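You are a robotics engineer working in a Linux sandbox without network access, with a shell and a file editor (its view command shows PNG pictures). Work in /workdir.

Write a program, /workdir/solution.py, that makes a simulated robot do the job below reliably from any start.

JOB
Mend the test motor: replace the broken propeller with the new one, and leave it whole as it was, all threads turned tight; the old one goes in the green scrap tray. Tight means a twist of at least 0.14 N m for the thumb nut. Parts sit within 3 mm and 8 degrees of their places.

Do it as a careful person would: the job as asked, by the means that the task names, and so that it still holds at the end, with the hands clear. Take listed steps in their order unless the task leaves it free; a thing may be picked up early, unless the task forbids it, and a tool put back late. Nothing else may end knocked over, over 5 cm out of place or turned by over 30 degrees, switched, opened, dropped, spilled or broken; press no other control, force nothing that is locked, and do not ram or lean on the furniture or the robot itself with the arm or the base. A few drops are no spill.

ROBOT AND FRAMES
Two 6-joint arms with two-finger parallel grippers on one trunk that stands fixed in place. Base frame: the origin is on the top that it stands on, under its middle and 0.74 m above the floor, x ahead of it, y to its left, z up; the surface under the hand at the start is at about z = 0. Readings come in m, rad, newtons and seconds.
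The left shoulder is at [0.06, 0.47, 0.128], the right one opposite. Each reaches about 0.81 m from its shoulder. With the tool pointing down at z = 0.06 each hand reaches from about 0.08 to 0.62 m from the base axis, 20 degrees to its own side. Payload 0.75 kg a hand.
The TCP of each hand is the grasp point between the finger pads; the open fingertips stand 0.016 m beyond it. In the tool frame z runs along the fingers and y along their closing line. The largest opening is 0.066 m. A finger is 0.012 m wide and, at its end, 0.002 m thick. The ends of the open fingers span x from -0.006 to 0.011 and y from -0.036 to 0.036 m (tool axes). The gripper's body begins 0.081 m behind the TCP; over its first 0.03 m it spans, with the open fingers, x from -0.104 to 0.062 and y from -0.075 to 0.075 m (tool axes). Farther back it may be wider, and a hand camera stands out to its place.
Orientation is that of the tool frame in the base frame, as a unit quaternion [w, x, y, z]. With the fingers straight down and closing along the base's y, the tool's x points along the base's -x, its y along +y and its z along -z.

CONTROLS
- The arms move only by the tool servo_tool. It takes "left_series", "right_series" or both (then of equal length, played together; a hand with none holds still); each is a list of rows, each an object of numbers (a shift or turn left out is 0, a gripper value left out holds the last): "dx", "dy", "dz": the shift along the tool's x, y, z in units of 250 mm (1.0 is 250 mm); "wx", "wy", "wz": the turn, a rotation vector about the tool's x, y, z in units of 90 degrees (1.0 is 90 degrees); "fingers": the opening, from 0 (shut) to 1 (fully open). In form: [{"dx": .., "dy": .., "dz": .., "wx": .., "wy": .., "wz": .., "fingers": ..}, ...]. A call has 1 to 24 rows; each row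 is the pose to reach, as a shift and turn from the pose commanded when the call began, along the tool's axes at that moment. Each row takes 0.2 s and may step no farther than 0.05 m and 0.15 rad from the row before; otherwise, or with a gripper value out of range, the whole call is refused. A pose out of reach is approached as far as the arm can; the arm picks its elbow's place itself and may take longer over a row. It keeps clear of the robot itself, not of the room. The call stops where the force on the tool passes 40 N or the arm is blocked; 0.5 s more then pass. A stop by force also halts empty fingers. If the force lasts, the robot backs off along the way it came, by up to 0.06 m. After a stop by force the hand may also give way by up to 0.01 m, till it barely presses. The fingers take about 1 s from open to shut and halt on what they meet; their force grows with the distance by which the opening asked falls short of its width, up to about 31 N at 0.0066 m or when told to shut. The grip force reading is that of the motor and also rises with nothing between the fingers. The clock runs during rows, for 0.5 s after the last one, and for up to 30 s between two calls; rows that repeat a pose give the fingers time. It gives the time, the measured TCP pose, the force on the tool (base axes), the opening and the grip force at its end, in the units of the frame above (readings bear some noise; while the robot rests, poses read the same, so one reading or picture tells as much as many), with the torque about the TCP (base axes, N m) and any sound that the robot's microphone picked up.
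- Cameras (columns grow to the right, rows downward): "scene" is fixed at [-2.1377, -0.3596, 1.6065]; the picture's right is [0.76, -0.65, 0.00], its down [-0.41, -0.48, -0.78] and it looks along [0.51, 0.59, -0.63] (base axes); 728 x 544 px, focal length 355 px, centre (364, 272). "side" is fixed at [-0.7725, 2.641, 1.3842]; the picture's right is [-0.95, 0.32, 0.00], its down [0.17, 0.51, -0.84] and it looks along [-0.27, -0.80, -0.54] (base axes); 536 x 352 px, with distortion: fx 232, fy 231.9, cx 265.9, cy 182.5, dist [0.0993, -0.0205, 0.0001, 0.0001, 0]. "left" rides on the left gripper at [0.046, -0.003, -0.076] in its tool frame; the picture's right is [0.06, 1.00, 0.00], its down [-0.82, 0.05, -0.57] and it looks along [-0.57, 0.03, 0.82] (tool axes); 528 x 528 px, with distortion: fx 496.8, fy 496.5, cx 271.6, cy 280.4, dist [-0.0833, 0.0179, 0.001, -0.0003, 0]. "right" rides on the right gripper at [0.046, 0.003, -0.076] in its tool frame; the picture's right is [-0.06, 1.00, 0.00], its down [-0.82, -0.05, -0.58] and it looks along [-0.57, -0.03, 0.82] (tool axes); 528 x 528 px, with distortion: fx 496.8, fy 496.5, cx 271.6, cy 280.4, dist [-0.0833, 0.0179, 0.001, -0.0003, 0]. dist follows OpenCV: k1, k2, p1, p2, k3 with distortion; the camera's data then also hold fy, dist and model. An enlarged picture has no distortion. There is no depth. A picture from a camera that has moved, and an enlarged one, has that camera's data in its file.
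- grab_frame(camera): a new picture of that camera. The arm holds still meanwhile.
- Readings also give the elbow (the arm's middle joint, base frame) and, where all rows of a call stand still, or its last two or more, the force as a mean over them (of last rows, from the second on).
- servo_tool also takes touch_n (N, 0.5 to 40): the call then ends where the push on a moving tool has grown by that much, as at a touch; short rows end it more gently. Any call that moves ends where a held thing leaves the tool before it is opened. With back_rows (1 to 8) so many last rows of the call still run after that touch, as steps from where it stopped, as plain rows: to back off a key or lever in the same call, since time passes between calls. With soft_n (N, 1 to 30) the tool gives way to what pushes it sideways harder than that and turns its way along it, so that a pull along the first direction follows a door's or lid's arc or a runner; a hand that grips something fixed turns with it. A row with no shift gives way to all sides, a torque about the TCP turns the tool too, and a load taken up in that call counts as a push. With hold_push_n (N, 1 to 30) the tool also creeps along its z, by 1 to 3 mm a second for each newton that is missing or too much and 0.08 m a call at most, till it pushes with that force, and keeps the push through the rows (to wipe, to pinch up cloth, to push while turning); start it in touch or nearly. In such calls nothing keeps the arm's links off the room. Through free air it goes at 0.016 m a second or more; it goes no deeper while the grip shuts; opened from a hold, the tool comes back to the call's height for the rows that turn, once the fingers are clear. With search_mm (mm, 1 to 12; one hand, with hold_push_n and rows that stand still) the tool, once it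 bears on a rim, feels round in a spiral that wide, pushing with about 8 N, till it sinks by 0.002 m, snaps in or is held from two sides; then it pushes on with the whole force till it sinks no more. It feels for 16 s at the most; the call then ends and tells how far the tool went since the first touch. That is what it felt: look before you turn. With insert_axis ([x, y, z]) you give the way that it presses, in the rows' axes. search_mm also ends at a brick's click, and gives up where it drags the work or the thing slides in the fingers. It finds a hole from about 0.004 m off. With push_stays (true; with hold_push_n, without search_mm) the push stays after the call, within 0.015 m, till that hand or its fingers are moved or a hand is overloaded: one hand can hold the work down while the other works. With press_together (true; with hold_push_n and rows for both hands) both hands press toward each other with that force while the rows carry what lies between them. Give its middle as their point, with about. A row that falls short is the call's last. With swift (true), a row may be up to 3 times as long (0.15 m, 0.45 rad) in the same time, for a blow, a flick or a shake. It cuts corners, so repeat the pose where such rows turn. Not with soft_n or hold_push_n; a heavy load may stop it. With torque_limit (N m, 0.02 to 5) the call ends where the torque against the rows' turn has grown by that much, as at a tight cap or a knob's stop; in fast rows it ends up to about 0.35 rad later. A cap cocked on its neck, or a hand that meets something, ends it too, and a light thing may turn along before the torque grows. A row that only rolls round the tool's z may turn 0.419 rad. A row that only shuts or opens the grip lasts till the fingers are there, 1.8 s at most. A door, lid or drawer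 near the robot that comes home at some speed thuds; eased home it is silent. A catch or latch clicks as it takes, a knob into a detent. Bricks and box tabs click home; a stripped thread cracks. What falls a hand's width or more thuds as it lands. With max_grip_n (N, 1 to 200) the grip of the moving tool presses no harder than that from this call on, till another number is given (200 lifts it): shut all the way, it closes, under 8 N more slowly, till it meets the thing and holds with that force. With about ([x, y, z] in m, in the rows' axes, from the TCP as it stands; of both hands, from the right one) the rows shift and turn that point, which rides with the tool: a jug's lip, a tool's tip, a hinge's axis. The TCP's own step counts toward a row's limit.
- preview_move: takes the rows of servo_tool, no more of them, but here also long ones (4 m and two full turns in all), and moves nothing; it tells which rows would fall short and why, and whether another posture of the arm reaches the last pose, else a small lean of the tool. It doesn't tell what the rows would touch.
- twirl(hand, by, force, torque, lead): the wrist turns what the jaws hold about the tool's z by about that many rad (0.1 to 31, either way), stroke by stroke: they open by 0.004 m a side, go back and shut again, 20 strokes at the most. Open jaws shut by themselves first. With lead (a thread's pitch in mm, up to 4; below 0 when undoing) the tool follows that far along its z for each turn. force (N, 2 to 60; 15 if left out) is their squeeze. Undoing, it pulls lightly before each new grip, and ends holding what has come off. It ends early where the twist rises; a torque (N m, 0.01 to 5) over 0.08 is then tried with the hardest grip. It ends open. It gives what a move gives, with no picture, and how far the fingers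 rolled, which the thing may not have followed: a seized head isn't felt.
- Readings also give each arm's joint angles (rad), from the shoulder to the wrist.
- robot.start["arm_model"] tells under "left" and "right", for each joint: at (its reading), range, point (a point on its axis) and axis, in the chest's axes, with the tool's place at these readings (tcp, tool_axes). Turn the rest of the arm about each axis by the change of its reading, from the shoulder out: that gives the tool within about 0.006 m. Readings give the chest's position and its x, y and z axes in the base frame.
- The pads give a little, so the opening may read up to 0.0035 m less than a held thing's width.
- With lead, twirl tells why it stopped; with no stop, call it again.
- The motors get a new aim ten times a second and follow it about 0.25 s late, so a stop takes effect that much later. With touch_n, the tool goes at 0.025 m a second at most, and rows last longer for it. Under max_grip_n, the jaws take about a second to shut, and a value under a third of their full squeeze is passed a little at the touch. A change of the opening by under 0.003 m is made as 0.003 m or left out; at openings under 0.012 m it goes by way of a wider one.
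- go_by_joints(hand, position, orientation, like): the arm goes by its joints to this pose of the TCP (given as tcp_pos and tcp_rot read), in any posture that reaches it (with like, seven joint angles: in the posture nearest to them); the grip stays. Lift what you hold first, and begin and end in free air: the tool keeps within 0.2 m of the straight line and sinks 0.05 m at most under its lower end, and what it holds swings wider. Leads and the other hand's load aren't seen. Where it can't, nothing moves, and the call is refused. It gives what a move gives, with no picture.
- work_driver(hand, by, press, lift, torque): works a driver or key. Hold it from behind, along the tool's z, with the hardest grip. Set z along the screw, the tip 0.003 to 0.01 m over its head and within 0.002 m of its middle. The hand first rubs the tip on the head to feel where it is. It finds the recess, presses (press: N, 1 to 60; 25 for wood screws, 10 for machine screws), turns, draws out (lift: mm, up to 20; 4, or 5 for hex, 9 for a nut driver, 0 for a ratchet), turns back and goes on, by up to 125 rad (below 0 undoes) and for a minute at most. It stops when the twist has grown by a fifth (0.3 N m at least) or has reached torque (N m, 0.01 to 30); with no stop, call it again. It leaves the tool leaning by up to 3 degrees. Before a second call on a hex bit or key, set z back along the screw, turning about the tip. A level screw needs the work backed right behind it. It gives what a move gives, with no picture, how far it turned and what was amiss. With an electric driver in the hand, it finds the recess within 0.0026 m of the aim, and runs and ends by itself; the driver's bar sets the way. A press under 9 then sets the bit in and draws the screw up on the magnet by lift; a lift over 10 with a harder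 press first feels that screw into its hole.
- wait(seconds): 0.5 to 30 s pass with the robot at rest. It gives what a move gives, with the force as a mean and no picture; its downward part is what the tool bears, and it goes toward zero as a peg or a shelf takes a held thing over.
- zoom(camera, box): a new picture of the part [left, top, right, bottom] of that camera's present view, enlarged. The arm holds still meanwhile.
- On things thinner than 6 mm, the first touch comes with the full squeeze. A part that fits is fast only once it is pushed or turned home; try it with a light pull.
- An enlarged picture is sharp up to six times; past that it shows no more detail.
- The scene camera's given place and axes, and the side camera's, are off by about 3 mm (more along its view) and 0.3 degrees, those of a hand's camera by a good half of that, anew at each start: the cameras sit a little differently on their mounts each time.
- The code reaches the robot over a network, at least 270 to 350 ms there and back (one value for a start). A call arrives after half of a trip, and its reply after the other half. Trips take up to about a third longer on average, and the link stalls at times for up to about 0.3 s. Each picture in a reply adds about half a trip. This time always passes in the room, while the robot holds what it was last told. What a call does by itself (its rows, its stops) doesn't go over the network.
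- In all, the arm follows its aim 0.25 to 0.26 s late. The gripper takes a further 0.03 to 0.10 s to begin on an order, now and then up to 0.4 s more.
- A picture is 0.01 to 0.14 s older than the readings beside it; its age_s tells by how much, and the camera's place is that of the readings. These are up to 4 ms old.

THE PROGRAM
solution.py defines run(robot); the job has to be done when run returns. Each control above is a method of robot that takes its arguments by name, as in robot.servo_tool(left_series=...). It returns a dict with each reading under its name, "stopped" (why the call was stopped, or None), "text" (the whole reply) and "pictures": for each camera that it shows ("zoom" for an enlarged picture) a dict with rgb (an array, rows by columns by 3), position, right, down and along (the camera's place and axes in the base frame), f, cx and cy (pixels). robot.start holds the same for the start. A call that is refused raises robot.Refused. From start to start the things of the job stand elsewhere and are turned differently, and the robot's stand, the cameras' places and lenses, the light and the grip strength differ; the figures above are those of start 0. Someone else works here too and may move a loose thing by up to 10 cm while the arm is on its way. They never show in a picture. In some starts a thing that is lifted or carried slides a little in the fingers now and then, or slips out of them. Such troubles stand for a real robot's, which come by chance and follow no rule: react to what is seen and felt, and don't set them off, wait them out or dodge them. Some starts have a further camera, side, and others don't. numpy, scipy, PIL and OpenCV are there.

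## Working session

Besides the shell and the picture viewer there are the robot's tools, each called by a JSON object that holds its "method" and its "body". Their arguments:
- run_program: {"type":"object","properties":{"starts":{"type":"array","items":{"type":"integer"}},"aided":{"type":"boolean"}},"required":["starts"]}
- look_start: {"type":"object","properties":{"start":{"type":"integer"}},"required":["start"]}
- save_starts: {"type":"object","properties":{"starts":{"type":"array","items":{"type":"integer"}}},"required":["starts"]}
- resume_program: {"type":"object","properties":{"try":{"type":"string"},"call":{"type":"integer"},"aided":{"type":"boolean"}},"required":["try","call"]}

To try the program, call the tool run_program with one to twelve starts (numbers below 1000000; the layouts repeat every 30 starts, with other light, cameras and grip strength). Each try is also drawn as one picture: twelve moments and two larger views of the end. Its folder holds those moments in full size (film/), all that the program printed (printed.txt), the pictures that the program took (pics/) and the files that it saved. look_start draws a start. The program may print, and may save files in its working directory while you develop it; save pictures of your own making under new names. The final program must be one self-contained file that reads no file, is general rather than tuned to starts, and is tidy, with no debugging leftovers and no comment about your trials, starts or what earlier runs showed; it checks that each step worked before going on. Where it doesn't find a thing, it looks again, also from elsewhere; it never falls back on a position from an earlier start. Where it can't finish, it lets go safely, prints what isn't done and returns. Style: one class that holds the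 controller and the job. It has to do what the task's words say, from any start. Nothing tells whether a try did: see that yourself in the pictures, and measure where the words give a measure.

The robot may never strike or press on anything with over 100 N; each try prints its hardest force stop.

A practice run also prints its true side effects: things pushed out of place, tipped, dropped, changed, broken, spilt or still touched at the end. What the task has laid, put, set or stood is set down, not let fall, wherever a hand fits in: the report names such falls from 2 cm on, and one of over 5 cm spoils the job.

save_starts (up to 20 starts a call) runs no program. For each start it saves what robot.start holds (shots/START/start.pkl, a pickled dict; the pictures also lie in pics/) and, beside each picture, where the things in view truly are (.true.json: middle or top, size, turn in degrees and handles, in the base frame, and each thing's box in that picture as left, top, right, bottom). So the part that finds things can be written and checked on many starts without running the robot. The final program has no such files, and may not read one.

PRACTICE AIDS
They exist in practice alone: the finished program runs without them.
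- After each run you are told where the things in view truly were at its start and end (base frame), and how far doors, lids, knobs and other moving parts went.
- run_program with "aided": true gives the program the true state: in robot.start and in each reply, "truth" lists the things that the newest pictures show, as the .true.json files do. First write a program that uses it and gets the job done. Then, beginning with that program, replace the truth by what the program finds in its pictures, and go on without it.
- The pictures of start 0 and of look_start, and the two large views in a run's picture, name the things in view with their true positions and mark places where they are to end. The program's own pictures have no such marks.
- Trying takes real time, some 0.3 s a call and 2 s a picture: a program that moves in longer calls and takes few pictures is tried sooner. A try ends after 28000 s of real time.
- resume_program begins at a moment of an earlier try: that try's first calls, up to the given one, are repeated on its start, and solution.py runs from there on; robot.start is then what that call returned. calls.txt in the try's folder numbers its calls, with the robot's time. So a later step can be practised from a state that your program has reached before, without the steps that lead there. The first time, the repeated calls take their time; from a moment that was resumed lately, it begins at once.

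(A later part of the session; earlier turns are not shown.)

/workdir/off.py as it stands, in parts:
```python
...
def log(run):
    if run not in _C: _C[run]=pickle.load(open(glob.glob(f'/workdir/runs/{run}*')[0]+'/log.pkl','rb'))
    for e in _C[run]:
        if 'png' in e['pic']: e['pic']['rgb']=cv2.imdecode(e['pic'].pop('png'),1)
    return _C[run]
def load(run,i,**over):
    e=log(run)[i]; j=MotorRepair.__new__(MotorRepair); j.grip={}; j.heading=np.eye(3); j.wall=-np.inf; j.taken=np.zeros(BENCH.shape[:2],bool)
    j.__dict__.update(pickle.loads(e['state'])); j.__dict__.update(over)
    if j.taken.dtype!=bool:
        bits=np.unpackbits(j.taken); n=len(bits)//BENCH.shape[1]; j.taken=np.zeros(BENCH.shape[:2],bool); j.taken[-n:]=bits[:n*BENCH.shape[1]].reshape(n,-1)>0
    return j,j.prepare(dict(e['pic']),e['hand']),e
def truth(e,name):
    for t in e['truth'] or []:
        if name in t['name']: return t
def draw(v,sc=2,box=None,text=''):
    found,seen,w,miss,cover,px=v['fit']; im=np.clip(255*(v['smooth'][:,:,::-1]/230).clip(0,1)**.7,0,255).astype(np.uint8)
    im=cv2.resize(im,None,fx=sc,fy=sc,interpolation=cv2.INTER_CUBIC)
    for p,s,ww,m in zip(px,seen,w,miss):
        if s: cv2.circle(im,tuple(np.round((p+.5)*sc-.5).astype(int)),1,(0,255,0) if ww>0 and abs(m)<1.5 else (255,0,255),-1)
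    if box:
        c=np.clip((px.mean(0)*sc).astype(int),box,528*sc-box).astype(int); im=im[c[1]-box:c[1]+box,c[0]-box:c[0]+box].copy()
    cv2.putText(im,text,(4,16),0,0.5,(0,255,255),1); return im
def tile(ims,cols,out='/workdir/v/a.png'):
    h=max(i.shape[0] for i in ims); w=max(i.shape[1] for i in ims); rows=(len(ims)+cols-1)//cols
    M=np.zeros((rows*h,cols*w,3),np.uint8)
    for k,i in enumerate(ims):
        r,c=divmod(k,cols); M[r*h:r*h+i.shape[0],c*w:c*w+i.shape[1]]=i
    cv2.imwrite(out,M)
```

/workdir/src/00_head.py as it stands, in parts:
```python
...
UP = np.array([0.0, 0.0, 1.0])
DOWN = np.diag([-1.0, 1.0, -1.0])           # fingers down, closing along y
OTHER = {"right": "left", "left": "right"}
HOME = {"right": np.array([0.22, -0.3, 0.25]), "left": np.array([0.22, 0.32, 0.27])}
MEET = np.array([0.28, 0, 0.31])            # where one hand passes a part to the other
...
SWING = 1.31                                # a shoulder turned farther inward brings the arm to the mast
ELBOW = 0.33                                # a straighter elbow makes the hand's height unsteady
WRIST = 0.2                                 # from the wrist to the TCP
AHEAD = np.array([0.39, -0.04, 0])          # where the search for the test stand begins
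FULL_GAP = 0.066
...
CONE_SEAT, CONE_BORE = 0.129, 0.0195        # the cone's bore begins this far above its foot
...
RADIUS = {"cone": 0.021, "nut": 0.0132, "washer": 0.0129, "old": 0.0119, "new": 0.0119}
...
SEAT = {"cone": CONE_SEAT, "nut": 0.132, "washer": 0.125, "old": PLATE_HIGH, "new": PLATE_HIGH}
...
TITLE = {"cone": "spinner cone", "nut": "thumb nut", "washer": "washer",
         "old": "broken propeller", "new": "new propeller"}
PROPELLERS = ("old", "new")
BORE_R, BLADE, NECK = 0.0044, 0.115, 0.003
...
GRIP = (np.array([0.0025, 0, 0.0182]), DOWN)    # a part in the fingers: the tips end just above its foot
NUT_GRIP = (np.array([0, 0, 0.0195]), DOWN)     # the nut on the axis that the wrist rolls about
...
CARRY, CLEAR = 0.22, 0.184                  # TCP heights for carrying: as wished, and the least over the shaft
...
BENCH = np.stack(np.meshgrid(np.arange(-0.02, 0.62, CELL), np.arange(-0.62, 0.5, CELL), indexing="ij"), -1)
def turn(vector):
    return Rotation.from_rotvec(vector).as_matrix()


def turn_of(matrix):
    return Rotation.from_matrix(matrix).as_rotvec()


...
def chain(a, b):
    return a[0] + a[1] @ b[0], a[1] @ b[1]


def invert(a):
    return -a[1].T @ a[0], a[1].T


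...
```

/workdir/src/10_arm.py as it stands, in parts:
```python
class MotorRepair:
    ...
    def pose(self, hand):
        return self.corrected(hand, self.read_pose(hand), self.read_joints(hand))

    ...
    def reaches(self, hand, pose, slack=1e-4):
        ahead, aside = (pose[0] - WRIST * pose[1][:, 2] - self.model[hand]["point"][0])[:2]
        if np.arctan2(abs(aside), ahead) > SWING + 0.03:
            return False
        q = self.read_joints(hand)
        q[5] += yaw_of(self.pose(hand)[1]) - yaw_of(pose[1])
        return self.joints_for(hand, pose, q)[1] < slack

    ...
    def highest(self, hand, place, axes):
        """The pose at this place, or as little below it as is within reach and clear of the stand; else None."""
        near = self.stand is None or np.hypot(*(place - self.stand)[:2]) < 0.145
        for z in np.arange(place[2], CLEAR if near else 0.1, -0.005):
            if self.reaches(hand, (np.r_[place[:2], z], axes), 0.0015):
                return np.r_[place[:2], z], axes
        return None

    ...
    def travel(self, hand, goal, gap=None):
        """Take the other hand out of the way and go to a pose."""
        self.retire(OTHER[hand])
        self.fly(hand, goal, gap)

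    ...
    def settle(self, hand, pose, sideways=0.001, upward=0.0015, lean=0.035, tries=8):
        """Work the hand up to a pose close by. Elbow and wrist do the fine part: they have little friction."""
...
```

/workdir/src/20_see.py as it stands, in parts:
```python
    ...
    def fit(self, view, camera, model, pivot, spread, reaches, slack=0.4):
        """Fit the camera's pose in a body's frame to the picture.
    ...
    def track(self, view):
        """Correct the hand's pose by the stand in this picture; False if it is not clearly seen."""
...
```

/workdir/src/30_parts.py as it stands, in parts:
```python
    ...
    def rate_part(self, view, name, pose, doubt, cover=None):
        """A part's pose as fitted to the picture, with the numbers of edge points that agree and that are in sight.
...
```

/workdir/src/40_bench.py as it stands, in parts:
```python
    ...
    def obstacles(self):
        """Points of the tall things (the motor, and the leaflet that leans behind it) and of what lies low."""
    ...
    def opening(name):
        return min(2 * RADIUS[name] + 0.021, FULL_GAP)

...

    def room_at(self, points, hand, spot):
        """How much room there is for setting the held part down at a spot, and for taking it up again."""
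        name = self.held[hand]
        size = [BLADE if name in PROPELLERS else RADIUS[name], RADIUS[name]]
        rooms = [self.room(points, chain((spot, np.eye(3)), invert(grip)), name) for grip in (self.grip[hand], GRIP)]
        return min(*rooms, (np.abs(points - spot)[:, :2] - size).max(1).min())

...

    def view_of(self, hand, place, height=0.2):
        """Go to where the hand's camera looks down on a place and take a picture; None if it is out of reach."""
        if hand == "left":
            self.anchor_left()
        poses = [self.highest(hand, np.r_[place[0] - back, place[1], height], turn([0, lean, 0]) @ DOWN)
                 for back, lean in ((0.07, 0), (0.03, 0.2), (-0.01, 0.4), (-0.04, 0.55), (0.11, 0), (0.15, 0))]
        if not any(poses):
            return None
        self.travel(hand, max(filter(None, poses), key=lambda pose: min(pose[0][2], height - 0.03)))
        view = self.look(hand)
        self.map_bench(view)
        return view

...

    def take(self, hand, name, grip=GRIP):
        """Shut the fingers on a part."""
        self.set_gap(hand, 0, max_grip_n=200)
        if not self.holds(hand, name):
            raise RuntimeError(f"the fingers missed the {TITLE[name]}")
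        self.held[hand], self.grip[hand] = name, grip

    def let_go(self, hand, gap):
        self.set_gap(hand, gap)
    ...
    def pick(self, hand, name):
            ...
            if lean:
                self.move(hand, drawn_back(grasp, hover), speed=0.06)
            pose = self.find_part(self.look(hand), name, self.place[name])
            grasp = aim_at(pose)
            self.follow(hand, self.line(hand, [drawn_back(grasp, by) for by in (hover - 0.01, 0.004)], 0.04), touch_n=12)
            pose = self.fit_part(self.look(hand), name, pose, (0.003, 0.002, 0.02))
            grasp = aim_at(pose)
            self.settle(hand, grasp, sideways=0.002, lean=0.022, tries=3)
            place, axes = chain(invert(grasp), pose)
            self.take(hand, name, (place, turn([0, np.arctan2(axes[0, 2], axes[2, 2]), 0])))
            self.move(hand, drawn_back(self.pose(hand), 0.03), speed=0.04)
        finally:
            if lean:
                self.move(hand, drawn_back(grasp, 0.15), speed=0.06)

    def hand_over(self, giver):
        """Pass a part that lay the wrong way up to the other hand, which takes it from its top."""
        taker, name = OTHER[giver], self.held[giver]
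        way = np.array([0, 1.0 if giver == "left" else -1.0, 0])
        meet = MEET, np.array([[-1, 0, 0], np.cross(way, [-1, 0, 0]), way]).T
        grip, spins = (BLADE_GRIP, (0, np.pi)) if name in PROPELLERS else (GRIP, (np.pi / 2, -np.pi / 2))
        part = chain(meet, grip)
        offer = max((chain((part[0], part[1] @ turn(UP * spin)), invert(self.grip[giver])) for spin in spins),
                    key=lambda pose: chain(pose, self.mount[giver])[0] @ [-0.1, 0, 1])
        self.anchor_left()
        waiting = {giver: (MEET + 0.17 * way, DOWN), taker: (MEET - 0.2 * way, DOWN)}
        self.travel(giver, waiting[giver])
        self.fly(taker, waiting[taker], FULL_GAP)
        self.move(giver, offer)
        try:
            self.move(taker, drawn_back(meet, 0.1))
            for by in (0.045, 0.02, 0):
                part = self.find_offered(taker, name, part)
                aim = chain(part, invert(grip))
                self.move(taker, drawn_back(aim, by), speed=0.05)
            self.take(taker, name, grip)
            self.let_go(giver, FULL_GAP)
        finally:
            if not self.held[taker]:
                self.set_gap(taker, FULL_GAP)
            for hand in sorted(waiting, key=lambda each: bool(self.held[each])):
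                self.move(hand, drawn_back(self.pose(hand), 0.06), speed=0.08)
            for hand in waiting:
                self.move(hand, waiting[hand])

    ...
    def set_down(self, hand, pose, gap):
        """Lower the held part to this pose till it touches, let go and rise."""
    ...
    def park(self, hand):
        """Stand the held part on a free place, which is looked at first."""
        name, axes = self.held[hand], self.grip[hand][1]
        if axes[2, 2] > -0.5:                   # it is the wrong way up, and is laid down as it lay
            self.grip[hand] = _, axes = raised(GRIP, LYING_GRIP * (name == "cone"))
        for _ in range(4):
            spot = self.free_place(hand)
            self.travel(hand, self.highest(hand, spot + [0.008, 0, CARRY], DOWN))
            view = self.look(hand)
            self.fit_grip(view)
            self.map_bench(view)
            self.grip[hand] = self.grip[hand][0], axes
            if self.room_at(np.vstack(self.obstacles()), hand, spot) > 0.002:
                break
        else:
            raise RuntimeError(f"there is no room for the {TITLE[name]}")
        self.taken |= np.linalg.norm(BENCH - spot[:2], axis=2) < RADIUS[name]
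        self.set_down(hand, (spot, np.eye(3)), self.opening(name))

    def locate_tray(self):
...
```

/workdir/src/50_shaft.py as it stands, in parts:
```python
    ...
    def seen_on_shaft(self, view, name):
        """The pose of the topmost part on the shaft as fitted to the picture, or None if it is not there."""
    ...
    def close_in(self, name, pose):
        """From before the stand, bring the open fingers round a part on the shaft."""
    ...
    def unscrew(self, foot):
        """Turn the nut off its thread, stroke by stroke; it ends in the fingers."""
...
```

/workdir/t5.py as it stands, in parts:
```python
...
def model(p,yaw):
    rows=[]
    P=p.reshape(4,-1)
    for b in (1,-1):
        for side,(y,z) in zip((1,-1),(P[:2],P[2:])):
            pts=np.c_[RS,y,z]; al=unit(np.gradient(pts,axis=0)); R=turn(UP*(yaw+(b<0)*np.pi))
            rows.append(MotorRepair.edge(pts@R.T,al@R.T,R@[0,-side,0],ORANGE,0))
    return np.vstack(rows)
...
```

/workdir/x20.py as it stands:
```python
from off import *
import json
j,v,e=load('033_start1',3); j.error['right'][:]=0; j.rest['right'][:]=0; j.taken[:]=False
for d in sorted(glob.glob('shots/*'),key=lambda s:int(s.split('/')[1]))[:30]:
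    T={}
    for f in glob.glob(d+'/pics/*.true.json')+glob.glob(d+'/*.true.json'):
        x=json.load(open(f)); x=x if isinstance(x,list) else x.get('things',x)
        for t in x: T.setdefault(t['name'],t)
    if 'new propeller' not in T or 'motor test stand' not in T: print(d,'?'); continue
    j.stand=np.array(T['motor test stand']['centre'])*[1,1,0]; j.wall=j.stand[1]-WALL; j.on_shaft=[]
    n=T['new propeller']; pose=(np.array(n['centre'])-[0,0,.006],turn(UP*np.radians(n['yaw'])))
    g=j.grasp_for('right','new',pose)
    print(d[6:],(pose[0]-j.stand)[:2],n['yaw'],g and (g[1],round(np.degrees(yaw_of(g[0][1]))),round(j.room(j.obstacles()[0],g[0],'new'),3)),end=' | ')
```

```bash
cd /workdir; cat src/50_shaft.py src/60_job.py; 
```

```text
    # ------------------------------------------------------------ work on the shaft

    def watch(self):
        """A picture from the right hand, with the hand's pose corrected by the stand and the held part measured."""
        view = self.look("right")
        view["grip"] = bool(self.held["right"]) and self.fit_grip(view)
        view["tracked"] = self.track(view)
        return view

    def on_axis(self, name, z):
        """A part's pose on the shaft, with its foot at that height. Turned so, the fingers miss the blades."""
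        return self.stand + UP * z, turn(UP * -np.pi / 2 * (name not in ("nut", "cone"))) @ self.heading

    def foot(self):
        return chain(self.pose("right"), self.grip["right"])[0][2]

    def face_stand(self, gap=None):
        """Come before the stand and make sure of the hand's pose there."""
        for offset in ([-0.05, 0, 0.2], [-0.08, 0, 0.2], [-0.07, -0.04, 0.2]):
            self.travel("right", (self.stand + offset, DOWN), gap)
            view = self.watch()
            if view["tracked"]:
                return view
            self.locate_stand(self.stand)
        raise RuntimeError("the test stand is not clearly seen")

    def locate_stand(self, near):
        """Look for the stand from several sides of a place. A held part hides what is straight ahead."""
        for aside in (-0.05, -0.11, 0.03, -0.2, 0.1):
            view = self.view_of("right", near + [-0.08, aside, 0], 0.24)
            if view and self.find_stand(view):
                return
        raise RuntimeError("the test stand is nowhere to be seen")

    def seen_on_shaft(self, view, name):
        """The pose of the topmost part on the shaft as fitted to the picture, or None if it is not there."""
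        cover = view["cover"].copy()
        if name != "cone":
            shaft = np.vstack([ring(SHAFT_R, SEAT[name] + HEIGHT[name]), ring(SHAFT_R, SHAFT_TOP)])
            self.paint(cover, view, view["pose"], shaft + self.stand, 9, 2)
        for lift in (0, 0.004, 0.008, 0.013, 0.019, 0.025):
            pose = self.fit_part(view, name, self.on_axis(name, SEAT[name] + lift), (0.0003, 0.003, 0.002), cover, 0.7)
            if pose and np.hypot(*(pose[0] - self.stand)[:2]) < 0.002:
                return pose
        return None

    def inspect(self, name):
        """Look whether that part is the topmost on the shaft, and how it sits there."""
        pose = self.seen_on_shaft(self.face_stand(FULL_GAP), name)
        self.on_shaft = [part for part in self.on_shaft if part != name] + [name] * bool(pose)
        print('   ON SHAFT', name, pose and ((pose[0] - self.stand) * 1000, np.degrees(turn_of(pose[1]))))  # DEV
        if not pose:
            return None
        foot = pose[0][2] if pose[0][2] > SEAT[name] + 0.0025 else SEAT[name]
        return self.stand + UP * foot, turn(UP * turn_of(pose[1])[2])

    def close_in(self, name, pose):
        """From before the stand, bring the open fingers round a part on the shaft."""
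        goal = chain(pose, invert(NUT_GRIP if name == "nut" else GRIP))
        self.move("right", (np.r_[goal[0][:2], CLEAR + 0.006], goal[1]), raised(goal, 0.018),
                  speed=0.08, gap=self.opening(name))
        if not self.watch()["tracked"]:
            raise RuntimeError("the test stand is not where it was")
        self.move("right", raised(goal, 0.002), speed=0.04)
        self.watch()
        self.settle("right", goal)

    def draw_off(self, name):
        """Pull the held part straight up, clear of the shaft."""
        self.on_shaft = [part for part in self.on_shaft if part != name]
        for _ in range(4):
            self.follow("right", self.line("right", [raised(self.pose("right"), SHAFT_TOP + 0.013 - self.foot())], 0.03))
            if self.foot() > SHAFT_TOP + 0.004 and self.holds("right", name):
                return
        raise RuntimeError(f"the {TITLE[name]} did not come off")

    def stroke(self, to, gap, step=0.41, **options):
        """Set the fingers and roll the wrist to that angle; shut fingers follow the thread."""
        by = to - self.read_joints("right")[5]
        lead = self.read_pose("right")[1].T @ UP * -PITCH * by / (2 * np.pi) * (gap == 0)
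        rows = [dict(self.row((lead * share, np.eye(3))), wz=float(by * share / (np.pi / 2)), fingers=gap / FULL_GAP)
                for share in np.linspace(0, 1, int(abs(by) / step) + 2)]
        stopped = self.call("servo_tool", right_series=rows, **options)["stopped"]
        if gap == 0 and not self.holds("right", "nut"):
            raise RuntimeError("the fingers are not on the thumb nut")
        return stopped

    def new_grip(self, angle, foot):
        """Let go of the nut, roll back to that angle, and keep the open fingers centred on it."""
        self.stroke(angle, 0.04)
        self.held["right"] = None
        view = self.watch()
        if not view["tracked"]:
            raise RuntimeError("the test stand is not where it was")
        goal = self.stand + UP * (foot + NUT_GRIP[0][2]), upright(yaw_of(self.pose("right")[1]))
        self.settle("right", goal, sideways=0.0018, upward=0.0028)
        return view

    def is_free(self):
        """Whether the nut in the fingers follows a light pull; if not, the pull is taken back."""
        before = self.pose("right")[0][2]
        self.shift("right", [UP * 0.004, UP * 0.008])
        if self.pose("right")[0][2] > before + 0.003:
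            return True
        self.shift("right", [UP * -0.004, UP * -0.008])
        return False

    def unscrew(self, foot):
        """Turn the nut off its thread, stroke by stroke; it ends in the fingers."""
        for _ in range(14):
            self.new_grip(SWEEP, min(foot, SEAT["nut"] + THREAD))
            self.stroke(-SWEEP, 0, max_grip_n=200)
            foot += PITCH * SWEEP / np.pi
            if foot > SEAT["nut"] + THREAD and self.is_free():
                self.held["right"], self.grip["right"] = "nut", NUT_GRIP
                return
        raise RuntimeError("the thumb nut does not come off its thread")

    def screw_on(self, foot):
        """Run the nut down its thread, stroke by stroke, and turn it tight."""
        for _ in range(12):
            self.new_grip(-SWEEP, foot)
            self.truth('nut')  # DEV
            foot = max(foot - PITCH * SWEEP / np.pi, SEAT["nut"])
            if self.stroke(SWEEP, 0, step=0.26, max_grip_n=200, torque_limit=0.08) and self.tighten():
                return
        raise RuntimeError("the thumb nut does not get tight")

    def tighten(self):
        """Turn the nut on slowly; whether it stops the wrist with the full twist twice in a row."""
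        for _ in range(2):
            self.new_grip(0.5, SEAT["nut"])
            self.truth('nut', 'washer', 'new', 'plate')  # DEV
            if not self.stroke(1.2, 0, step=0.05, max_grip_n=200, torque_limit=TWIST):
                return False
        return True

    def hold_above(self, name):
        """The hand's pose with the part above the shaft's tip; it makes up for most of the part's lean."""
        place, axes = self.grip["right"]
        lean = np.cross(axes[:, 2], DOWN[:, 2])
        return chain(self.on_axis(name, SHAFT_TOP + 0.012), invert((place, turn(0.4 * lean) @ axes)))

    def over_shaft(self, name):
        """Hold the part just above the shaft's tip, true to its axis."""
        goal = self.hold_above(name)
        self.move("right", (goal[0] + [-0.015, 0, 0.018], goal[1]), goal, speed=0.08)
        view = self.watch()
        if not (view["tracked"] and view["grip"]):
            raise RuntimeError(f"the {TITLE[name]} is not clearly seen over the shaft")
        self.settle("right", self.hold_above(name), sideways=0.0013, upward=0.007, tries=4)

    def slide_down(self, name, depth):
        """Lower the held part till its foot is at that height.

        Where it sticks, it circles toward the shaft's axis; once its bore is on the shaft, it is also pushed harder.
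        """
        entry = SHAFT_TOP - CONE_BORE * (name == "cone")
        aim = mark = self.foot()
        stalls = 0
        while self.foot() > depth + 0.002 and stalls < (2 if self.foot() < depth + 0.005 else 6):
            lead = 0.01 + 0.003 * stalls * (self.foot() < entry - 0.004)
            step = np.clip(self.foot(), depth + 0.006, SHAFT_TOP + 0.002) - lead - aim
            stopped = None
            if step < -0.002:
                stopped = self.follow("right", self.line("right", [raised(self.pose("right"), step)], 0.015))
                aim += step
            if self.foot() < mark - 0.004:
                mark, stalls = self.foot(), 0
            elif not stopped:
                off = (self.stand - chain(self.pose("right"), self.grip["right"])[0]) * [1, 1, 0]
                circle = np.tile(ring(0.003 + 0.0008 * stalls, 0, 12), (2, 1))[:16]
                stopped = self.shift("right", off + np.vstack([circle, np.zeros((2, 3))]))
                stalls += 1
            if stopped:
                raise RuntimeError(f"the {TITLE[name]} was stopped on its way down the shaft")
        return self.foot() < depth + 0.006

    def thread_on(self, name):
        """Get the held part's bore onto the shaft and lower it as far as it slides."""
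        self.face_stand()
        for _ in range(4):
            self.over_shaft(name)
            if self.slide_down(name, SEAT[name] + THREAD * (name == "nut")):
                self.on_shaft.append(name)
                return
            self.draw_off(name)
        raise RuntimeError(f"the {TITLE[name]} does not go onto the shaft")

    def push_home(self):
        """Press on the cone's shoulders with the half-shut fingers till it snaps into its catch."""
        above = chain(self.on_axis("cone", SEAT["cone"] + 0.043), invert(GRIP))
        for force in (24, 28, 32):
            self.move("right", above, speed=0.06)
            self.watch()
            self.settle("right", above, sideways=0.0015, upward=0.005, tries=4)
            self.set_gap("right", 0.027)
            self.shift("right", np.arange(1, 25)[:, None] * -0.0025 * UP, touch_n=force)
            self.set_gap("right", FULL_GAP)
            self.look("right"); self.truth('cone')  # DEV
            if self.snapped:
                return
        raise RuntimeError("the spinner cone does not snap home")

    # --------------------------------------------------------------------- the job

    def survey(self):
        """Find the test stand, calibrate the right hand on it, and map the bench before it."""
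        self.locate_stand(AHEAD)
        self.wall = self.stand[1] - WALL
        self.place["new"] = self.stand + [-0.06, -0.2, PEG_LEVEL]
        self.place["tray"] = self.stand + [-0.04, 0.23, 0]
        for aside in (0.03, -0.16):
            self.view_of("right", np.array([0.24, self.stand[1] + aside, 0]), 0.22)
        self.seek("right", "new")

    def anchor_left(self):
        """Calibrate the left hand on the stand, once."""
        for offset in ([-0.15, 0.12, 0.2], [-0.12, 0.15, 0.2], [-0.09, 0.17, 0.2], [-0.17, 0.09, 0.18]):
            pose = self.highest("left", self.stand + offset, upright(np.arctan2(-offset[1], -offset[0])))
            if pose and not self.left_anchored:
                self.travel("left", pose, FULL_GAP)
                self.left_anchored = self.find_stand(self.look("left"))
        if not self.left_anchored:
            raise RuntimeError("the left hand does not see the test stand")

    def take_off(self, name, pose):
        """Take the topmost part off the shaft, where it was seen at this pose."""
        self.close_in(name, pose)
        if name == "nut":
            self.unscrew(pose[0][2])
        else:
            self.take("right", name)
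        self.draw_off(name)

    def strip(self, name, again):
        """Take a part off the shaft and stand it on the bench."""
        pose = name not in self.held.values() and self.inspect(name)
        if pose:
            self.take_off(name, pose)
        elif name not in self.place and name not in self.held.values():
            raise RuntimeError(f"the {TITLE[name]} is not seen on the shaft")
        self.fetch("right", name)
        self.park("right")

    def scrap(self, name, again):
        """Carry the broken propeller to the tray with the left hand."""
        if again and name not in self.held.values() and self.is_in_tray():
            return
        self.fetch("left", name)
        self.lay_in_tray()
        if not self.is_in_tray():
            raise RuntimeError("the broken propeller is not inside the scrap tray")

    def build(self, name, again):
        """Put a part on the shaft and make it fast."""
        pose = self.inspect(name) if again and name not in self.held.values() else None
        if pose and name == "nut":
            self.close_in(name, pose)
        elif not pose or name != "cone" or pose[0][2] > SEAT[name] + 0.004:
            if pose:
                self.take_off(name, pose)
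            self.fetch("right", name)
            self.thread_on(name)
        if name == "nut":
            self.screw_on(pose[0][2] if pose else SEAT[name] + THREAD)
        self.let_go("right", self.opening(name))
        if name == "cone":
            self.push_home()
        self.rise("right")
        pose = self.inspect(name)
        self.truth('new', 'washer', 'nut', 'cone', 'test stand')  # DEV
        miss = gap_between(self.on_axis(name, SEAT[name]), pose) if pose else np.ones(6)
        if miss[2] > 0.001 or (name == "new" and abs(miss[5]) > 0.08):
            raise RuntimeError(f"the {TITLE[name]} does not sit in its place")

    def regain(self):
        """After a mishap: see what the hands still hold, open the empty ones and take both up."""
        for hand in ("right", "left"):
            name = self.held[hand]
            if name and not self.holds(hand, name):
                self.place[name], self.held[hand] = self.pose(hand)[0] * [1, 1, 0], None
            if not self.held[hand] and self.gap(hand) < 0.045:
                self.set_gap(hand, self.gap(hand) + 0.016)
            self.rise(hand)

    def attempt(self, step, name):
        """Do a step of the job, starting it anew after a mishap."""
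        for count in range(5):
            try:
                if count:
                    self.regain()
                return step(name, count > 0)
            except (RuntimeError, self.robot.Refused) as error:
                trouble = error
                print(f"Trouble: {error}.")
        raise RuntimeError(trouble)

    def withdraw(self):
        """Set down what is still held, and take the hands clear."""
        self.regain()
        for hand in self.held:
            if self.held[hand]:
                self.park(hand)
        for hand in self.held:
            self.retire(hand)

    def work(self):
        steps = [(f"taking off the {TITLE[name]}", self.strip, name) for name in ("cone", "nut", "washer", "old")]
        steps.append(("scrapping the broken propeller", self.scrap, "old"))
        steps += [(f"fitting the {TITLE[name]}", self.build, name) for name in ("new", "washer", "nut", "cone")]
        try:
            self.attempt(lambda *_: self.survey(), None)
            while steps:
                self.attempt(*steps[0][1:])
                steps.pop(0)
            print("The motor is mended.")
        except RuntimeError:
            print("Not done: " + ", ".join(step[0] for step in steps) + ".")
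        try:
            self.withdraw()
        except (RuntimeError, self.robot.Refused) as error:
            print(f"The hands are not clear: {error}.")
```

```bash
cd /workdir; cat src/90_dev.py mk.sh full.py drop.py sub.py off.py sh.sh st.py; ls runs | tail -30
```

```text
import pickle, time, os
np.set_printoptions(precision=2, suppress=True, linewidth=200)
class Dev(MotorRepair):
    log = []; rec = []; quiet = False
    sabotage = None
    def call(self, name, **a):
        h = 'left' if 'left_series' in a else 'right'
        rows = a.get(h + '_series', [])
        if self.sabotage and self.held[h] and len(rows) > 7 and len(a) == 1 and 'fingers' not in rows[0] and self.sabotage(self.held[h], h):
            k = np.random.RandomState(int(self.now['clock'] * 1000)).randint(1, len(rows) - 2)
            rows = rows[:k] + [dict(r, fingers=1.0) for r in rows[k:k + 2]]
            r = super().call(name, **{h + '_series': rows}); self.ncall += 1
            print('DROP', self.held[h], (self.pose(h)[0] - self.stand) * 1000, 'heard' in r['text'])
            self.play[h] = np.zeros(6); self.set_gap(h, 0)
            return dict(r, stopped='injected slip')
        r = super().call(name, **a)
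        self.ncall = getattr(self, 'ncall', 0) + 1
        h = a.get('hand') or ('left' if 'left_series' in a else 'right')
        self.rec.append(dict(n=self.ncall, hand=h, args=a, q=self.joints(h), pose=self.pose(h), F=r[h + '_contact_force'], T=r[h + '_torque'], play=self.play[h].copy(), stopped=r['stopped']))
        if self.quiet: return r
        p, R = self.pose(h); tail = ' | '.join(r['text'].split('chest axes')[-1].strip().split('\n')[1:])
        n = len(a.get(h + '_series', [])); o = {k: v for k, v in a.items() if 'series' not in k and k != 'hand'}
        s = self.stand if self.stand is not None else np.zeros(3)
        print(f"#{self.ncall} [{r['clock']:.0f}] {name[:5]} {h[0]}{n} {o or ''} p={np.round((p - s) * 1000, 1)} r={np.round(np.degrees(turn_of(R @ DOWN.T)), 1)} F={r[h + '_contact_force']} q={np.round(self.joints(h)[:5]*1000).astype(int)} Tz={r[h + '_torque'][2]} gap={r[h + '_finger_gap'] * 1000:.1f} gf={r[h + '_grasp_force']} j7={r[h + '_joint angles'][6]} {tail}")
        return r
    def follow(self, hand, path, gap=None, **o):
        q0, p0 = self.joints(hand), self.play[hand].copy()
        r = super().follow(hand, path, gap, **o)
        self.rec[-1].update(q0=q0, play0=p0, goal=path[-1], play1=self.play[hand].copy(), held=self.held[hand])
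        return r
    def look(self, hand):
        self.ncall = getattr(self, 'ncall', 0) + 1
        real = self.robot; log = self.log; me = self
        class Spy:
            def grab_frame(s, camera):
                r = real.grab_frame(camera=camera)
                raw = dict(r['pictures'][camera]); raw['png'] = cv2.imencode('.png', raw.pop('rgb'), [cv2.IMWRITE_PNG_COMPRESSION, 1])[1]
                log.append(dict(pic=raw, hand=hand, tag=str(me.ncall), state=pickle.dumps(me.state()), truth=r.get('truth')))
                print(f'#{me.ncall} look {len(log) - 1}')
                return r
        self.robot = Spy()
        try: return super().look(hand)
        finally: self.robot = real
    def fit_grip(self, view):
        ok = super().fit_grip(view); h = view['hand']; g = self.grip[h]
        print('   grip', ok, self.held[h], g[0] * 1000, 'lean', np.degrees(g[1][:2, 2]), 'yaw', np.degrees(np.arctan2(g[1][1, 0], -g[1][0, 0])).round(1))
        self.truth(TITLE[self.held[h]])
        return ok
    def zoom(self, hand, box):
        r = self.robot.zoom(camera=hand, box=box); self.ncall += 1
        self.log.append(dict(pic=dict(r['pictures']['zoom']), hand=hand, tag=str(self.ncall), state=pickle.dumps(self.state()), truth=r.get('truth')))
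    def state(self):
        d = {k: v for k, v in self.__dict__.items() if k not in ('robot', 'now', 'sabotage')}
        d['taken'] = np.packbits(self.taken)
        d['now'] = {k: v for k, v in self.now.items() if k not in ('pictures', 'text', 'truth')}
        return d
    def mark(self, name):
        pickle.dump(self.state(), open(f'state_{name}.pkl', 'wb')); print('MARK', name, 'call', self.ncall)
    def truth(self, *names):
        for t in (self.log[-1]['truth'] or []):
            if any(n in t['name'] for n in names): print('   TRUTH', t['name'], t.get('centre'), 'yaw', t.get('yaw'), 'tilt', t.get('tilt'), t.get('foot_top_z'))
    @classmethod
    def load(cls, robot, path, index=None):
        d = pickle.load(open(path, 'rb'))
        s = cls.__new__(cls); s.__dict__.update(d if index is None else pickle.loads(d[index]['state'])); s.robot = robot
        s.taken = np.unpackbits(s.taken)[:BENCH[..., 0].size].reshape(BENCH.shape[:2]) > 0
        s.now.update({k: v for k, v in robot.start.items() if k != 'pictures'}); return s
    def save(self):
        pickle.dump(self.log, open('log.pkl', 'wb'))
def run(robot):
    import traceback, contextlib
    with open('trace.txt', 'w') as f, contextlib.redirect_stdout(f):
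        try:
            experiment(robot)
        except Exception:
            print('!' + ' < '.join(f'{x.name}:{x.lineno}' for x in traceback.extract_tb(__import__('sys').exc_info()[2])[:1:-1]), traceback.format_exc().strip().split('\n')[-1])
    print(''.join(l for l in open('trace.txt') if l[0] not in '# M')[-900:])
    pickle.dump(Dev.log, open('log.pkl', 'wb')); pickle.dump(Dev.rec, open('rec.pkl', 'wb'))
#!/bin/bash
cat src/[0-7]*.py src/90_dev.py "$@" > solution.py
def experiment(robot):
    Dev(robot).work()
def experiment(robot):
    j = Dev(robot); j.survey(); left = {'cone': 1, 'nut': 1}
    def sab(n, h):
        if left.get(n): left[n] -= 1; return True
    j.sabotage = sab
    for name in ('cone', 'nut'):
        j.attempt(j.strip, name)
        j.view_of('right', j.place[name]); print('RESULT', name, [(t['centre'], t['tilt']) for t in j.log[-1]['truth'] if TITLE[name] in t['name']])
def sub(path,a,b):
    path='/workdir/src/'+path; s=open(path).read(); assert s.count(a)==1,(path,a,s.count(a)); open(path,'w').write(s.replace(a,b))
"""offline helpers: rebuild a controller from a logged picture"""
import pickle,glob,importlib.util,numpy as np,cv2
src=''.join(open(f).read() for f in sorted(glob.glob('/workdir/src/[0-7]*.py')))
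exec(compile(src,'sol','exec'),globals())
np.set_printoptions(precision=2,suppress=True,linewidth=200)
_C={}
def log(run):
    if run not in _C: _C[run]=pickle.load(open(glob.glob(f'/workdir/runs/{run}*')[0]+'/log.pkl','rb'))
    for e in _C[run]:
        if 'png' in e['pic']: e['pic']['rgb']=cv2.imdecode(e['pic'].pop('png'),1)
    return _C[run]
def load(run,i,**over):
    e=log(run)[i]; j=MotorRepair.__new__(MotorRepair); j.grip={}; j.heading=np.eye(3); j.wall=-np.inf; j.taken=np.zeros(BENCH.shape[:2],bool)
    j.__dict__.update(pickle.loads(e['state'])); j.__dict__.update(over)
    if j.taken.dtype!=bool:
        bits=np.unpackbits(j.taken); n=len(bits)//BENCH.shape[1]; j.taken=np.zeros(BENCH.shape[:2],bool); j.taken[-n:]=bits[:n*BENCH.shape[1]].reshape(n,-1)>0
    return j,j.prepare(dict(e['pic']),e['hand']),e
def truth(e,name):
    for t in e['truth'] or []:
        if name in t['name']: return t
def draw(v,sc=2,box=None,text=''):
    found,seen,w,miss,cover,px=v['fit']; im=np.clip(255*(v['smooth'][:,:,::-1]/230).clip(0,1)**.7,0,255).astype(np.uint8)
    im=cv2.resize(im,None,fx=sc,fy=sc,interpolation=cv2.INTER_CUBIC)
    for p,s,ww,m in zip(px,seen,w,miss):
        if s: cv2.circle(im,tuple(np.round((p+.5)*sc-.5).astype(int)),1,(0,255,0) if ww>0 and abs(m)<1.5 else (255,0,255),-1)
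    if box:
        c=np.clip((px.mean(0)*sc).astype(int),box,528*sc-box).astype(int); im=im[c[1]-box:c[1]+box,c[0]-box:c[0]+box].copy()
    cv2.putText(im,text,(4,16),0,0.5,(0,255,255),1); return im
def tile(ims,cols,out='/workdir/v/a.png'):
    h=max(i.shape[0] for i in ims); w=max(i.shape[1] for i in ims); rows=(len(ims)+cols-1)//cols
    M=np.zeros((rows*h,cols*w,3),np.uint8)
    for k,i in enumerate(ims):
        r,c=divmod(k,cols); M[r*h:r*h+i.shape[0],c*w:c*w+i.shape[1]]=i
    cv2.imwrite(out,M)
#!/bin/bash
# compact view of a run's print-out
f=$(ls -d runs/$1* | head -1)/trace.txt
sed -e 's/stopped in row \([0-9]*\) ([a-z]* hand): /STOP\1 /' -e 's/ F=\[[^]]*\]//' -e "s/'insert_axis': \[[^]]*\], *//" -e 's/ q=\[[^]]*\]//' -e 's/ gf=[0-9.]*//' -e 's/  */ /g' $f | cut -c1-${2:-160}
import sys
from off import *
for run in sys.argv[1:]:
    last=None
    for i,e in enumerate(log(run)):
        t=truth(e,'test stand')
        if t:
            k=(tuple(t['centre']),t.get('yaw'))
            if k!=last: print(run,i,e['tag'],k); last=k
028_start8
029_start1
030_start0
030_start16
030_start2
030_start3
030_start4
030_start5
031_start10
031_start11
031_start12
031_start13
031_start2
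031_start4
031_start5
031_start6
031_start7
031_start9
032_start11
032_start6
033_start0
033_start1
033_start2
033_start3
033_start4
033_start5
034_start1
034_start4
035_start1
035_start4
```

```bash
cd /workdir; cat > /tmp/ed.py <<'EOF'
import sys; sys.path.insert(0,'/workdir'); from sub import sub
sub('00_head.py','HOME = {"right": np.array([0.22, -0.3, 0.25])','HOME = {"right": np.array([0.28, -0.25, 0.25])')
sub('00_head.py','''WRIST = 0.2                                 # from the wrist to the TCP
''','''WRIST, REACH = 0.2, 0.62                    # from the wrist to the TCP, and at the most to the shoulder
''')
sub('10_arm.py','''        ahead, aside = (pose[0] - WRIST * pose[1][:, 2] - self.model[hand]["point"][0])[:2]
        if np.arctan2(abs(aside), ahead) > SWING + 0.03:
            return False
''','''        wrist = pose[0] - WRIST * pose[1][:, 2] - self.chest - self.model[hand]["point"][1]
        if np.arctan2(abs(wrist[1]), wrist[0]) > SWING + 0.03 or np.linalg.norm(wrist) > REACH:
            return False
''')
s=open('/workdir/src/40_bench.py').read()
a=s.index('    def room_at('); b=s.index('    def view_of(')
s=s[:a]+'''    def room_at(self, points, hand, seat):
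        """How much room there is for setting the held part down on a seat, and for taking it up again."""
        name = self.held[hand]
        size = [BLADE if name in PROPELLERS else RADIUS[name], RADIUS[name]]
        rooms = [self.room(points, chain(seat, invert(grip)), name) for grip in (self.grip[hand], GRIP)]
        return min(*rooms, (np.abs((points - seat[0]) @ seat[1][:, :2]) - size).max(1).min())

    def above(self, hand, seat):
        """The hand's pose high over a seat, or None if it cannot work there."""
        if not self.reaches(hand, (seat[0] + [-0.008, 0, 0.02], seat[1] @ DOWN)):
            return None
        return self.highest(hand, seat[0] + [0.008, 0, CARRY], seat[1] @ DOWN)

    def free_place(self, hand):
        """A free seat for the held part before the stand, within reach of each hand that has to get there."""
        name = self.held[hand]
        hands = {hand, "left" if name == "old" else "right"}
        wish = self.stand + ([-0.17, 0.105, 0] if "left" in hands else [-0.145, -0.02, 0])
        spots = np.mgrid[0.12:0.45:0.008, -0.52:0.4 if hand == "left" else wish[1] + 0.06:0.008, 0:1].reshape(3, -1).T
        points, best, least = np.vstack(self.obstacles()), None, np.inf
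        for spot in spots[np.argsort(np.linalg.norm(spots - wish, axis=1))]:
            for yaw in (0,) if name in PROPELLERS else (0, np.pi / 2, -np.pi / 2):
                seat, cost = (spot, turn(UP * yaw)), np.linalg.norm(spot - wish) + 0.06 * abs(yaw)
                room = self.room_at(points, hand, seat) if cost < least else 0
                cost += 15 * max(0.014 - room, 0)
                if (room > 0.003 and cost < least and all(self.above(each, seat) for each in hands)
                        and self.reaches(hand, chain(seat, invert(self.grip[hand])))):
                    best, least = seat, cost
        if not best:
            raise RuntimeError(f"there is no room for the {TITLE[name]}")
        return best

'''+s[b:]
open('/workdir/src/40_bench.py','w').write(s)
sub('40_bench.py','''            spot = self.free_place(hand)
            self.travel(hand, self.highest(hand, spot + [0.008, 0, CARRY], DOWN))
''','''            seat = self.free_place(hand)
            self.travel(hand, self.above(hand, seat))
''')
sub('40_bench.py','hand, spot) > 0.002:','hand, seat) > 0.002:')
sub('40_bench.py','''        self.taken |= np.linalg.norm(BENCH - spot[:2], axis=2) < RADIUS[name]
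        self.set_down(hand, (spot, np.eye(3)), self.opening(name))
''','''        self.taken |= np.linalg.norm(BENCH - seat[0][:2], axis=2) < RADIUS[name]
        self.set_down(hand, seat, self.opening(name))
''')
sub('40_bench.py','''    def take(self, hand, name, grip=GRIP):
        """Shut the fingers on a part."""
''','''    def take(self, hand, name, grasp, pose):
        """Shut the fingers, which stand at the grasp, on a part at this pose; they set it square between them."""
''')
sub('40_bench.py','''        self.held[hand], self.grip[hand] = name, grip

''','''        place, axes = chain(invert(grasp), pose)
        self.held[hand], self.grip[hand] = name, (place, turn([0, np.arctan2(axes[0, 2], axes[2, 2]), 0]))

''')
sub('40_bench.py','''            place, axes = chain(invert(grasp), pose)
            self.take(hand, name, (place, turn([0, np.arctan2(axes[0, 2], axes[2, 2]), 0])))
''','''            self.take(hand, name, grasp, pose)
''')
sub('40_bench.py','self.take(taker, name, grip)','self.take(taker, name, aim, part)')
EOF
python3 /tmp/ed.py; python3 - <<'EOF'
import sys; sys.path.insert(0,'/workdir')
from off import *
j,v,e=load('035_start4',7)
print(j.model['right']['point'][:2], j.model['left']['point'][:2], j.chest, j.stand, j.on_shaft)
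print(truth(e,'cone'))
for i,e in enumerate(log('035_start4')): 
    t=truth(e,'cone'); print(i,e['hand'],t and (t['centre'],t['tilt']))
    if i>9: break
EOF
```

```text
[[0.06, -0.47, -0.048], [0.06, -0.47, 0.0]] [[0.06, 0.47, -0.048], [0.06, 0.47, 0.0]] [-0.   -0.    0.13] [ 0.39 -0.04 -0.  ] ['old', 'washer', 'nut']
{'name': 'spinner cone', 'centre': [0.403, -0.039, 0.152], 'size': [0.042, 0.042, 0.052], 'yaw': -88.0, 'tilt': 35, 'foot_top_z': [0.118, 0.186]}
0 right ([0.39, -0.04, 0.154], 0)
1 right ([0.39, -0.04, 0.154], 0)
2 right ([0.39, -0.04, 0.154], 0)
3 right ([0.39, -0.04, 0.154], 0)
4 right ([0.39, -0.04, 0.154], 0)
5 right ([0.39, -0.04, 0.154], 0)
6 right ([0.39, -0.04, 0.154], 0)
7 right ([0.403, -0.039, 0.152], 35)
8 right ([0.403, -0.039, 0.152], 35)
9 right ([0.403, -0.039, 0.152], 35)
10 right ([0.403, -0.039, 0.152], 35)
```

```bash
cd /workdir; cat > /tmp/ed.py <<'EOF'
import sys; sys.path.insert(0,'/workdir'); from sub import sub
sub('50_shaft.py','''                return pose
        return None

    def inspect(''','''                return pose
        return self.askew_cone(view) if name == "cone" else None

    def askew_cone(self, view):
        """The pose of the cone where it hangs askew over the shaft's tip, or None."""
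        guesses = [(self.stand + UP * (CONE_SEAT + 0.002), turn(UP * heading) @ turn([0, tilt, 0]))
                   for tilt in (0.25, 0.6) for heading in np.radians(np.arange(0, 360, 30))]
        fits = [self.rate_part(view, "cone", guess, (0.005, 0.005, 0.15)) for guess in guesses]
        pose, good, seen = max(fits, key=lambda fit: 2 * fit[1] - fit[2])
        print('   askew', good, seen, (pose[0] - self.stand) * 1000, pose[1][:, 2])  # DEV
        on_tip = np.linalg.norm(pose[0] - guesses[0][0]) < 0.025 and pose[1][2, 2] > 0.5
        return pose if on_tip and good >= 26 and good > 0.7 * seen else None

    def inspect(''')
sub('50_shaft.py','''        self.on_shaft = [part for part in self.on_shaft if part != name] + [name] * bool(pose)
        print('   ON SHAFT', name, pose and ((pose[0] - self.stand) * 1000, np.degrees(turn_of(pose[1]))))  # DEV
        if not pose:
            return None
''','''        square = bool(pose) and pose[1][2, 2] > 0.996
        self.on_shaft = [part for part in self.on_shaft if part != name] + [name] * square
        print('   ON SHAFT', name, pose and ((pose[0] - self.stand) * 1000, np.degrees(turn_of(pose[1]))))  # DEV
        if not square:
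            return pose
''')
sub('50_shaft.py','''        """From before the stand, bring the open fingers round a part on the shaft."""
        goal = chain(pose, invert(NUT_GRIP if name == "nut" else GRIP))
''','''        """From before the stand, bring the open fingers round a part on the shaft; they close across its tilt."""
        axis = pose[1][:, 2]
        if name not in self.on_shaft:
            pose = pose[0] + 0.015 * (axis - UP), turn(UP * np.angle((axis[0] + 1j * axis[1]) ** 2) / 2)
        goal = chain(pose, invert(NUT_GRIP if name == "nut" else GRIP))
''')
sub('50_shaft.py','''        self.settle("right", goal)

''','''        self.settle("right", goal)
        return goal

''')
sub('60_job.py','''        self.close_in(name, pose)
        if name == "nut":
            self.unscrew(pose[0][2])
        else:
            self.take("right", name)
''','''        grasp = self.close_in(name, pose)
        if name == "nut":
            self.unscrew(pose[0][2])
        else:
            self.take("right", name, grasp, pose)
''')
sub('60_job.py','''        elif not pose or name != "cone" or pose[0][2] > SEAT[name] + 0.004:
''','''        elif name != "cone" or name not in self.on_shaft or not pose or pose[0][2] > SEAT[name] + 0.004:
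''')
sub('60_job.py','''if pose else np.ones(6)''','''if name in self.on_shaft else np.ones(6)''')
EOF
python3 /tmp/ed.py; python3 - <<'EOF'
import sys,time; sys.path.insert(0,'/workdir')
from off import *
ims=[]
for i in (7,8,9,10):
    j,v,e=load('035_start4',i)
    j.track(v); t=time.process_time()
    p=j.seen_on_shaft(v,'cone'); print(i,time.process_time()-t, p and (p[0]+0.026*p[1][:,2]-j.stand, np.degrees(np.arccos(p[1][2,2]))))
    if p: j.rate_part(v,'cone',p,(0.002,0.002,0.02))
    ims.append(draw(v,1))
tile(ims,4)
EOF
```

```text
   track 112 115 [ 1.96  0.57  1.69 -0.06  0.68 -0.03]
   fit_part cone 17 62
   fit_part cone 17 62
   fit_part cone 18 64
   fit_part cone 19 64
   fit_part cone 18 64
   fit_part cone 3 64
   askew 64 64 [ -1.28  -0.22 130.57] [0.58 0.05 0.81]
7 0.8498165789999998 (array([0.01, 0.  , 0.15]), np.float64(35.872637841167716))
   track 136 144 [-3.06 -0.14 -1.47 -0.02 -0.82 -0.13]
   fit_part cone 20 64
   fit_part cone 17 64
   fit_part cone 23 64
   fit_part cone 18 64
   fit_part cone 12 60
   fit_part cone 5 57
   askew 64 64 [ -0.8   -0.07 130.49] [0.57 0.04 0.82]
8 0.8501071750000002 (array([0.01, 0.  , 0.15]), np.float64(34.592464740822194))
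   track 156 170 [-3.59 -0.08 -1.67 -0.05 -0.85 -0.28]
   fit_part cone 1 18
   fit_part cone 1 18
   fit_part cone 2 2
   fit_part cone 0 0
   fit_part cone 0 0
   fit_part cone 0 0
   askew 3 3 [  1.06  -1.42 132.26] [ 0.25 -0.07  0.97]
9 0.814964845 None
   track 8 8 [ 0.98 -0.03  0.75 -0.04 -0.11  0.05]
   fit_part cone 0 0
   fit_part cone 0 0
   fit_part cone 0 0
   fit_part cone 0 0
   fit_part cone 0 0
   fit_part cone 0 0
   askew 0 0 [ -0.  -0. 131.] [0.25 0.   0.97]
10 0.8334210869999996 None
```

```bash
cd /workdir; ./mk.sh full.py; python3 -c "import ast;ast.parse(open('solution.py').read())"; python3 x20.py 2>&1 | tail -5; cat > x21.py <<'EOF'
import sys,time
from off import *
# free_place for the left hand holding the nut, in each logged state
for run,i in (('035_start1',8),('035_start4',6)):
    j,v,e=load(run,i)
    for hand in ('left','right'):
        for name in ('nut','cone','new','old'):
            j.held={'left':None,'right':None}; j.held[hand]=name; j.grip[hand]=GRIP; t=time.process_time()
            try: s=j.free_place(hand); r=((s[0]-j.stand)*1000, np.degrees(turn_of(s[1]))[2], j.room_at(np.vstack(j.obstacles()),hand,s))
            except RuntimeError as x: r=x
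            print(run,hand,name,r,round(time.process_time()-t,1))
EOF
python3 x21.py
```

```text
0 [-0.13 -0.18] 34.0 (0, 34, np.float64(0.064)) | 1 [-0.07 -0.2 ] -21.0 (0, -21, np.float64(0.072)) | 2 [-0.14 -0.15] -16.0 (0, -16, np.float64(0.063)) | 3 [-0.15 -0.21] 18.0 (0, 18, np.float64(0.062)) | 4 [ 0.05 -0.21] -17.0 (0, -17, np.float64(0.014)) | 5 [-0.14 -0.21] -2.0 (0, -2, np.float64(0.1)) | 6 [-0.09 -0.16] 11.0 (0, 11, np.float64(0.035)) | 7 [-0.07 -0.24] 24.0 (0, 24, np.float64(0.072)) | 8 [-0.15 -0.16] -28.0 (0, -28, np.float64(0.097)) | 9 [-0.05 -0.22] 3.0 (0, 3, np.float64(0.084)) | 10 [-0.02 -0.26] 7.0 (0, 7, np.float64(0.062)) | 11 [-0.02 -0.12] -4.0 (0, -4, np.float64(0.02)) | 12 [-0.11 -0.18] -13.0 (0, -13, np.float64(0.087)) | 13 [-0.05 -0.25] -22.0 (0, -22, np.float64(0.07)) | 14 [-0.09 -0.19] -12.0 (0, -12, np.float64(0.086)) | 15 [-0.07 -0.19] 38.0 (0, 38, np.float64(0.04)) | 16 [-0.05 -0.25] 21.0 (0, 21, np.float64(0.072)) | 17 [-0.02 -0.26] -9.0 (0, -9, np.float64(0.052)) | 18 [-0.07 -0.19] 23.0 (0, 23, np.float64(0.042)) | 19 [-0.14 -0.17] -26.0 (0, -26, np.float64(0.1)) | 20 [-0.02 -0.16] 15.0 (0, 15, np.float64(0.042)) | 21 [-0.03 -0.2 ] -28.0 (0, -28, np.float64(0.052)) | 22 [-0.02 -0.19] -4.0 (0, -4, np.float64(0.061)) | 23 [-0.14 -0.19] 5.0 (0, 5, np.float64(0.062)) | 24 [-0.   -0.22] -3.0 (0, -3, np.float64(0.052)) | 25 [-0.06 -0.15] -10.0 (0, -10, np.float64(0.042)) | 26 [-0.04 -0.21] 22.0 (0, 22, np.float64(0.056)) | 27 [-0.15 -0.13] -16.0 (0, -16, np.float64(0.051)) | 28 [-0.01 -0.14] 1.0 (0, 1, np.float64(0.037)) | 29 [-0.06 -0.2 ] 20.0 (0, 20, np.float64(0.056)) | 035_start1 left nut (array([-147.61,  151.59,    0.  ]), np.float64(0.0), np.float64(0.010500000000000214)) 1.8
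035_start1 left cone (array([-139.61,  119.59,    0.  ]), np.float64(-89.99999999999999), np.float64(0.023608208896259628)) 2.0
035_start1 left new (array([-131.61,  103.59,    0.  ]), np.float64(0.0), np.float64(0.0046082088962596385)) 1.5
035_start1 left old (array([-163.61,  207.59,    0.  ]), np.float64(0.0), np.float64(0.01960000000002351)) 0.3
035_start1 right nut (array([-147.61,  -16.41,    0.  ]), np.float64(0.0), np.float64(0.01610820889625962)) 0.1
035_start1 right cone (array([-147.61,  -16.41,    0.  ]), np.float64(0.0), np.float64(0.01610820889625962)) 0.1
035_start1 right new (array([-187.61,  -16.41,    0.  ]), np.float64(0.0), np.float64(0.017408208896259617)) 0.1
035_start1 right old (array([-131.61,  103.59,    0.  ]), np.float64(0.0), np.float64(0.0046082088962596385)) 1.0
035_start4 left nut (array([-167.45,   95.74,    0.  ]), np.float64(0.0), np.float64(0.01686399999997281)) 0.5
035_start4 left cone (array([-167.45,   87.74,    0.  ]), np.float64(0.0), np.float64(0.017063999999972823)) 0.6
035_start4 left new (array([-167.45,   95.74,    0.  ]), np.float64(0.0), np.float64(0.013541953378706471)) 0.3
035_start4 left old (array([-167.45,   95.74,    0.  ]), np.float64(0.0), np.float64(0.013541953378706471)) 0.2
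035_start4 right nut (array([-151.45,  -16.26,    0.  ]), np.float64(0.0), np.float64(0.0182)) 0.2
035_start4 right cone (array([-151.45,  -16.26,    0.  ]), np.float64(0.0), np.float64(0.0182)) 0.2
035_start4 right new (array([-191.45,  -16.26,    0.  ]), np.float64(0.0), np.float64(0.021249311194927165)) 0.2
035_start4 right old (array([-167.45,   95.74,    0.  ]), np.float64(0.0), np.float64(0.013541953378706471)) 0.3
```

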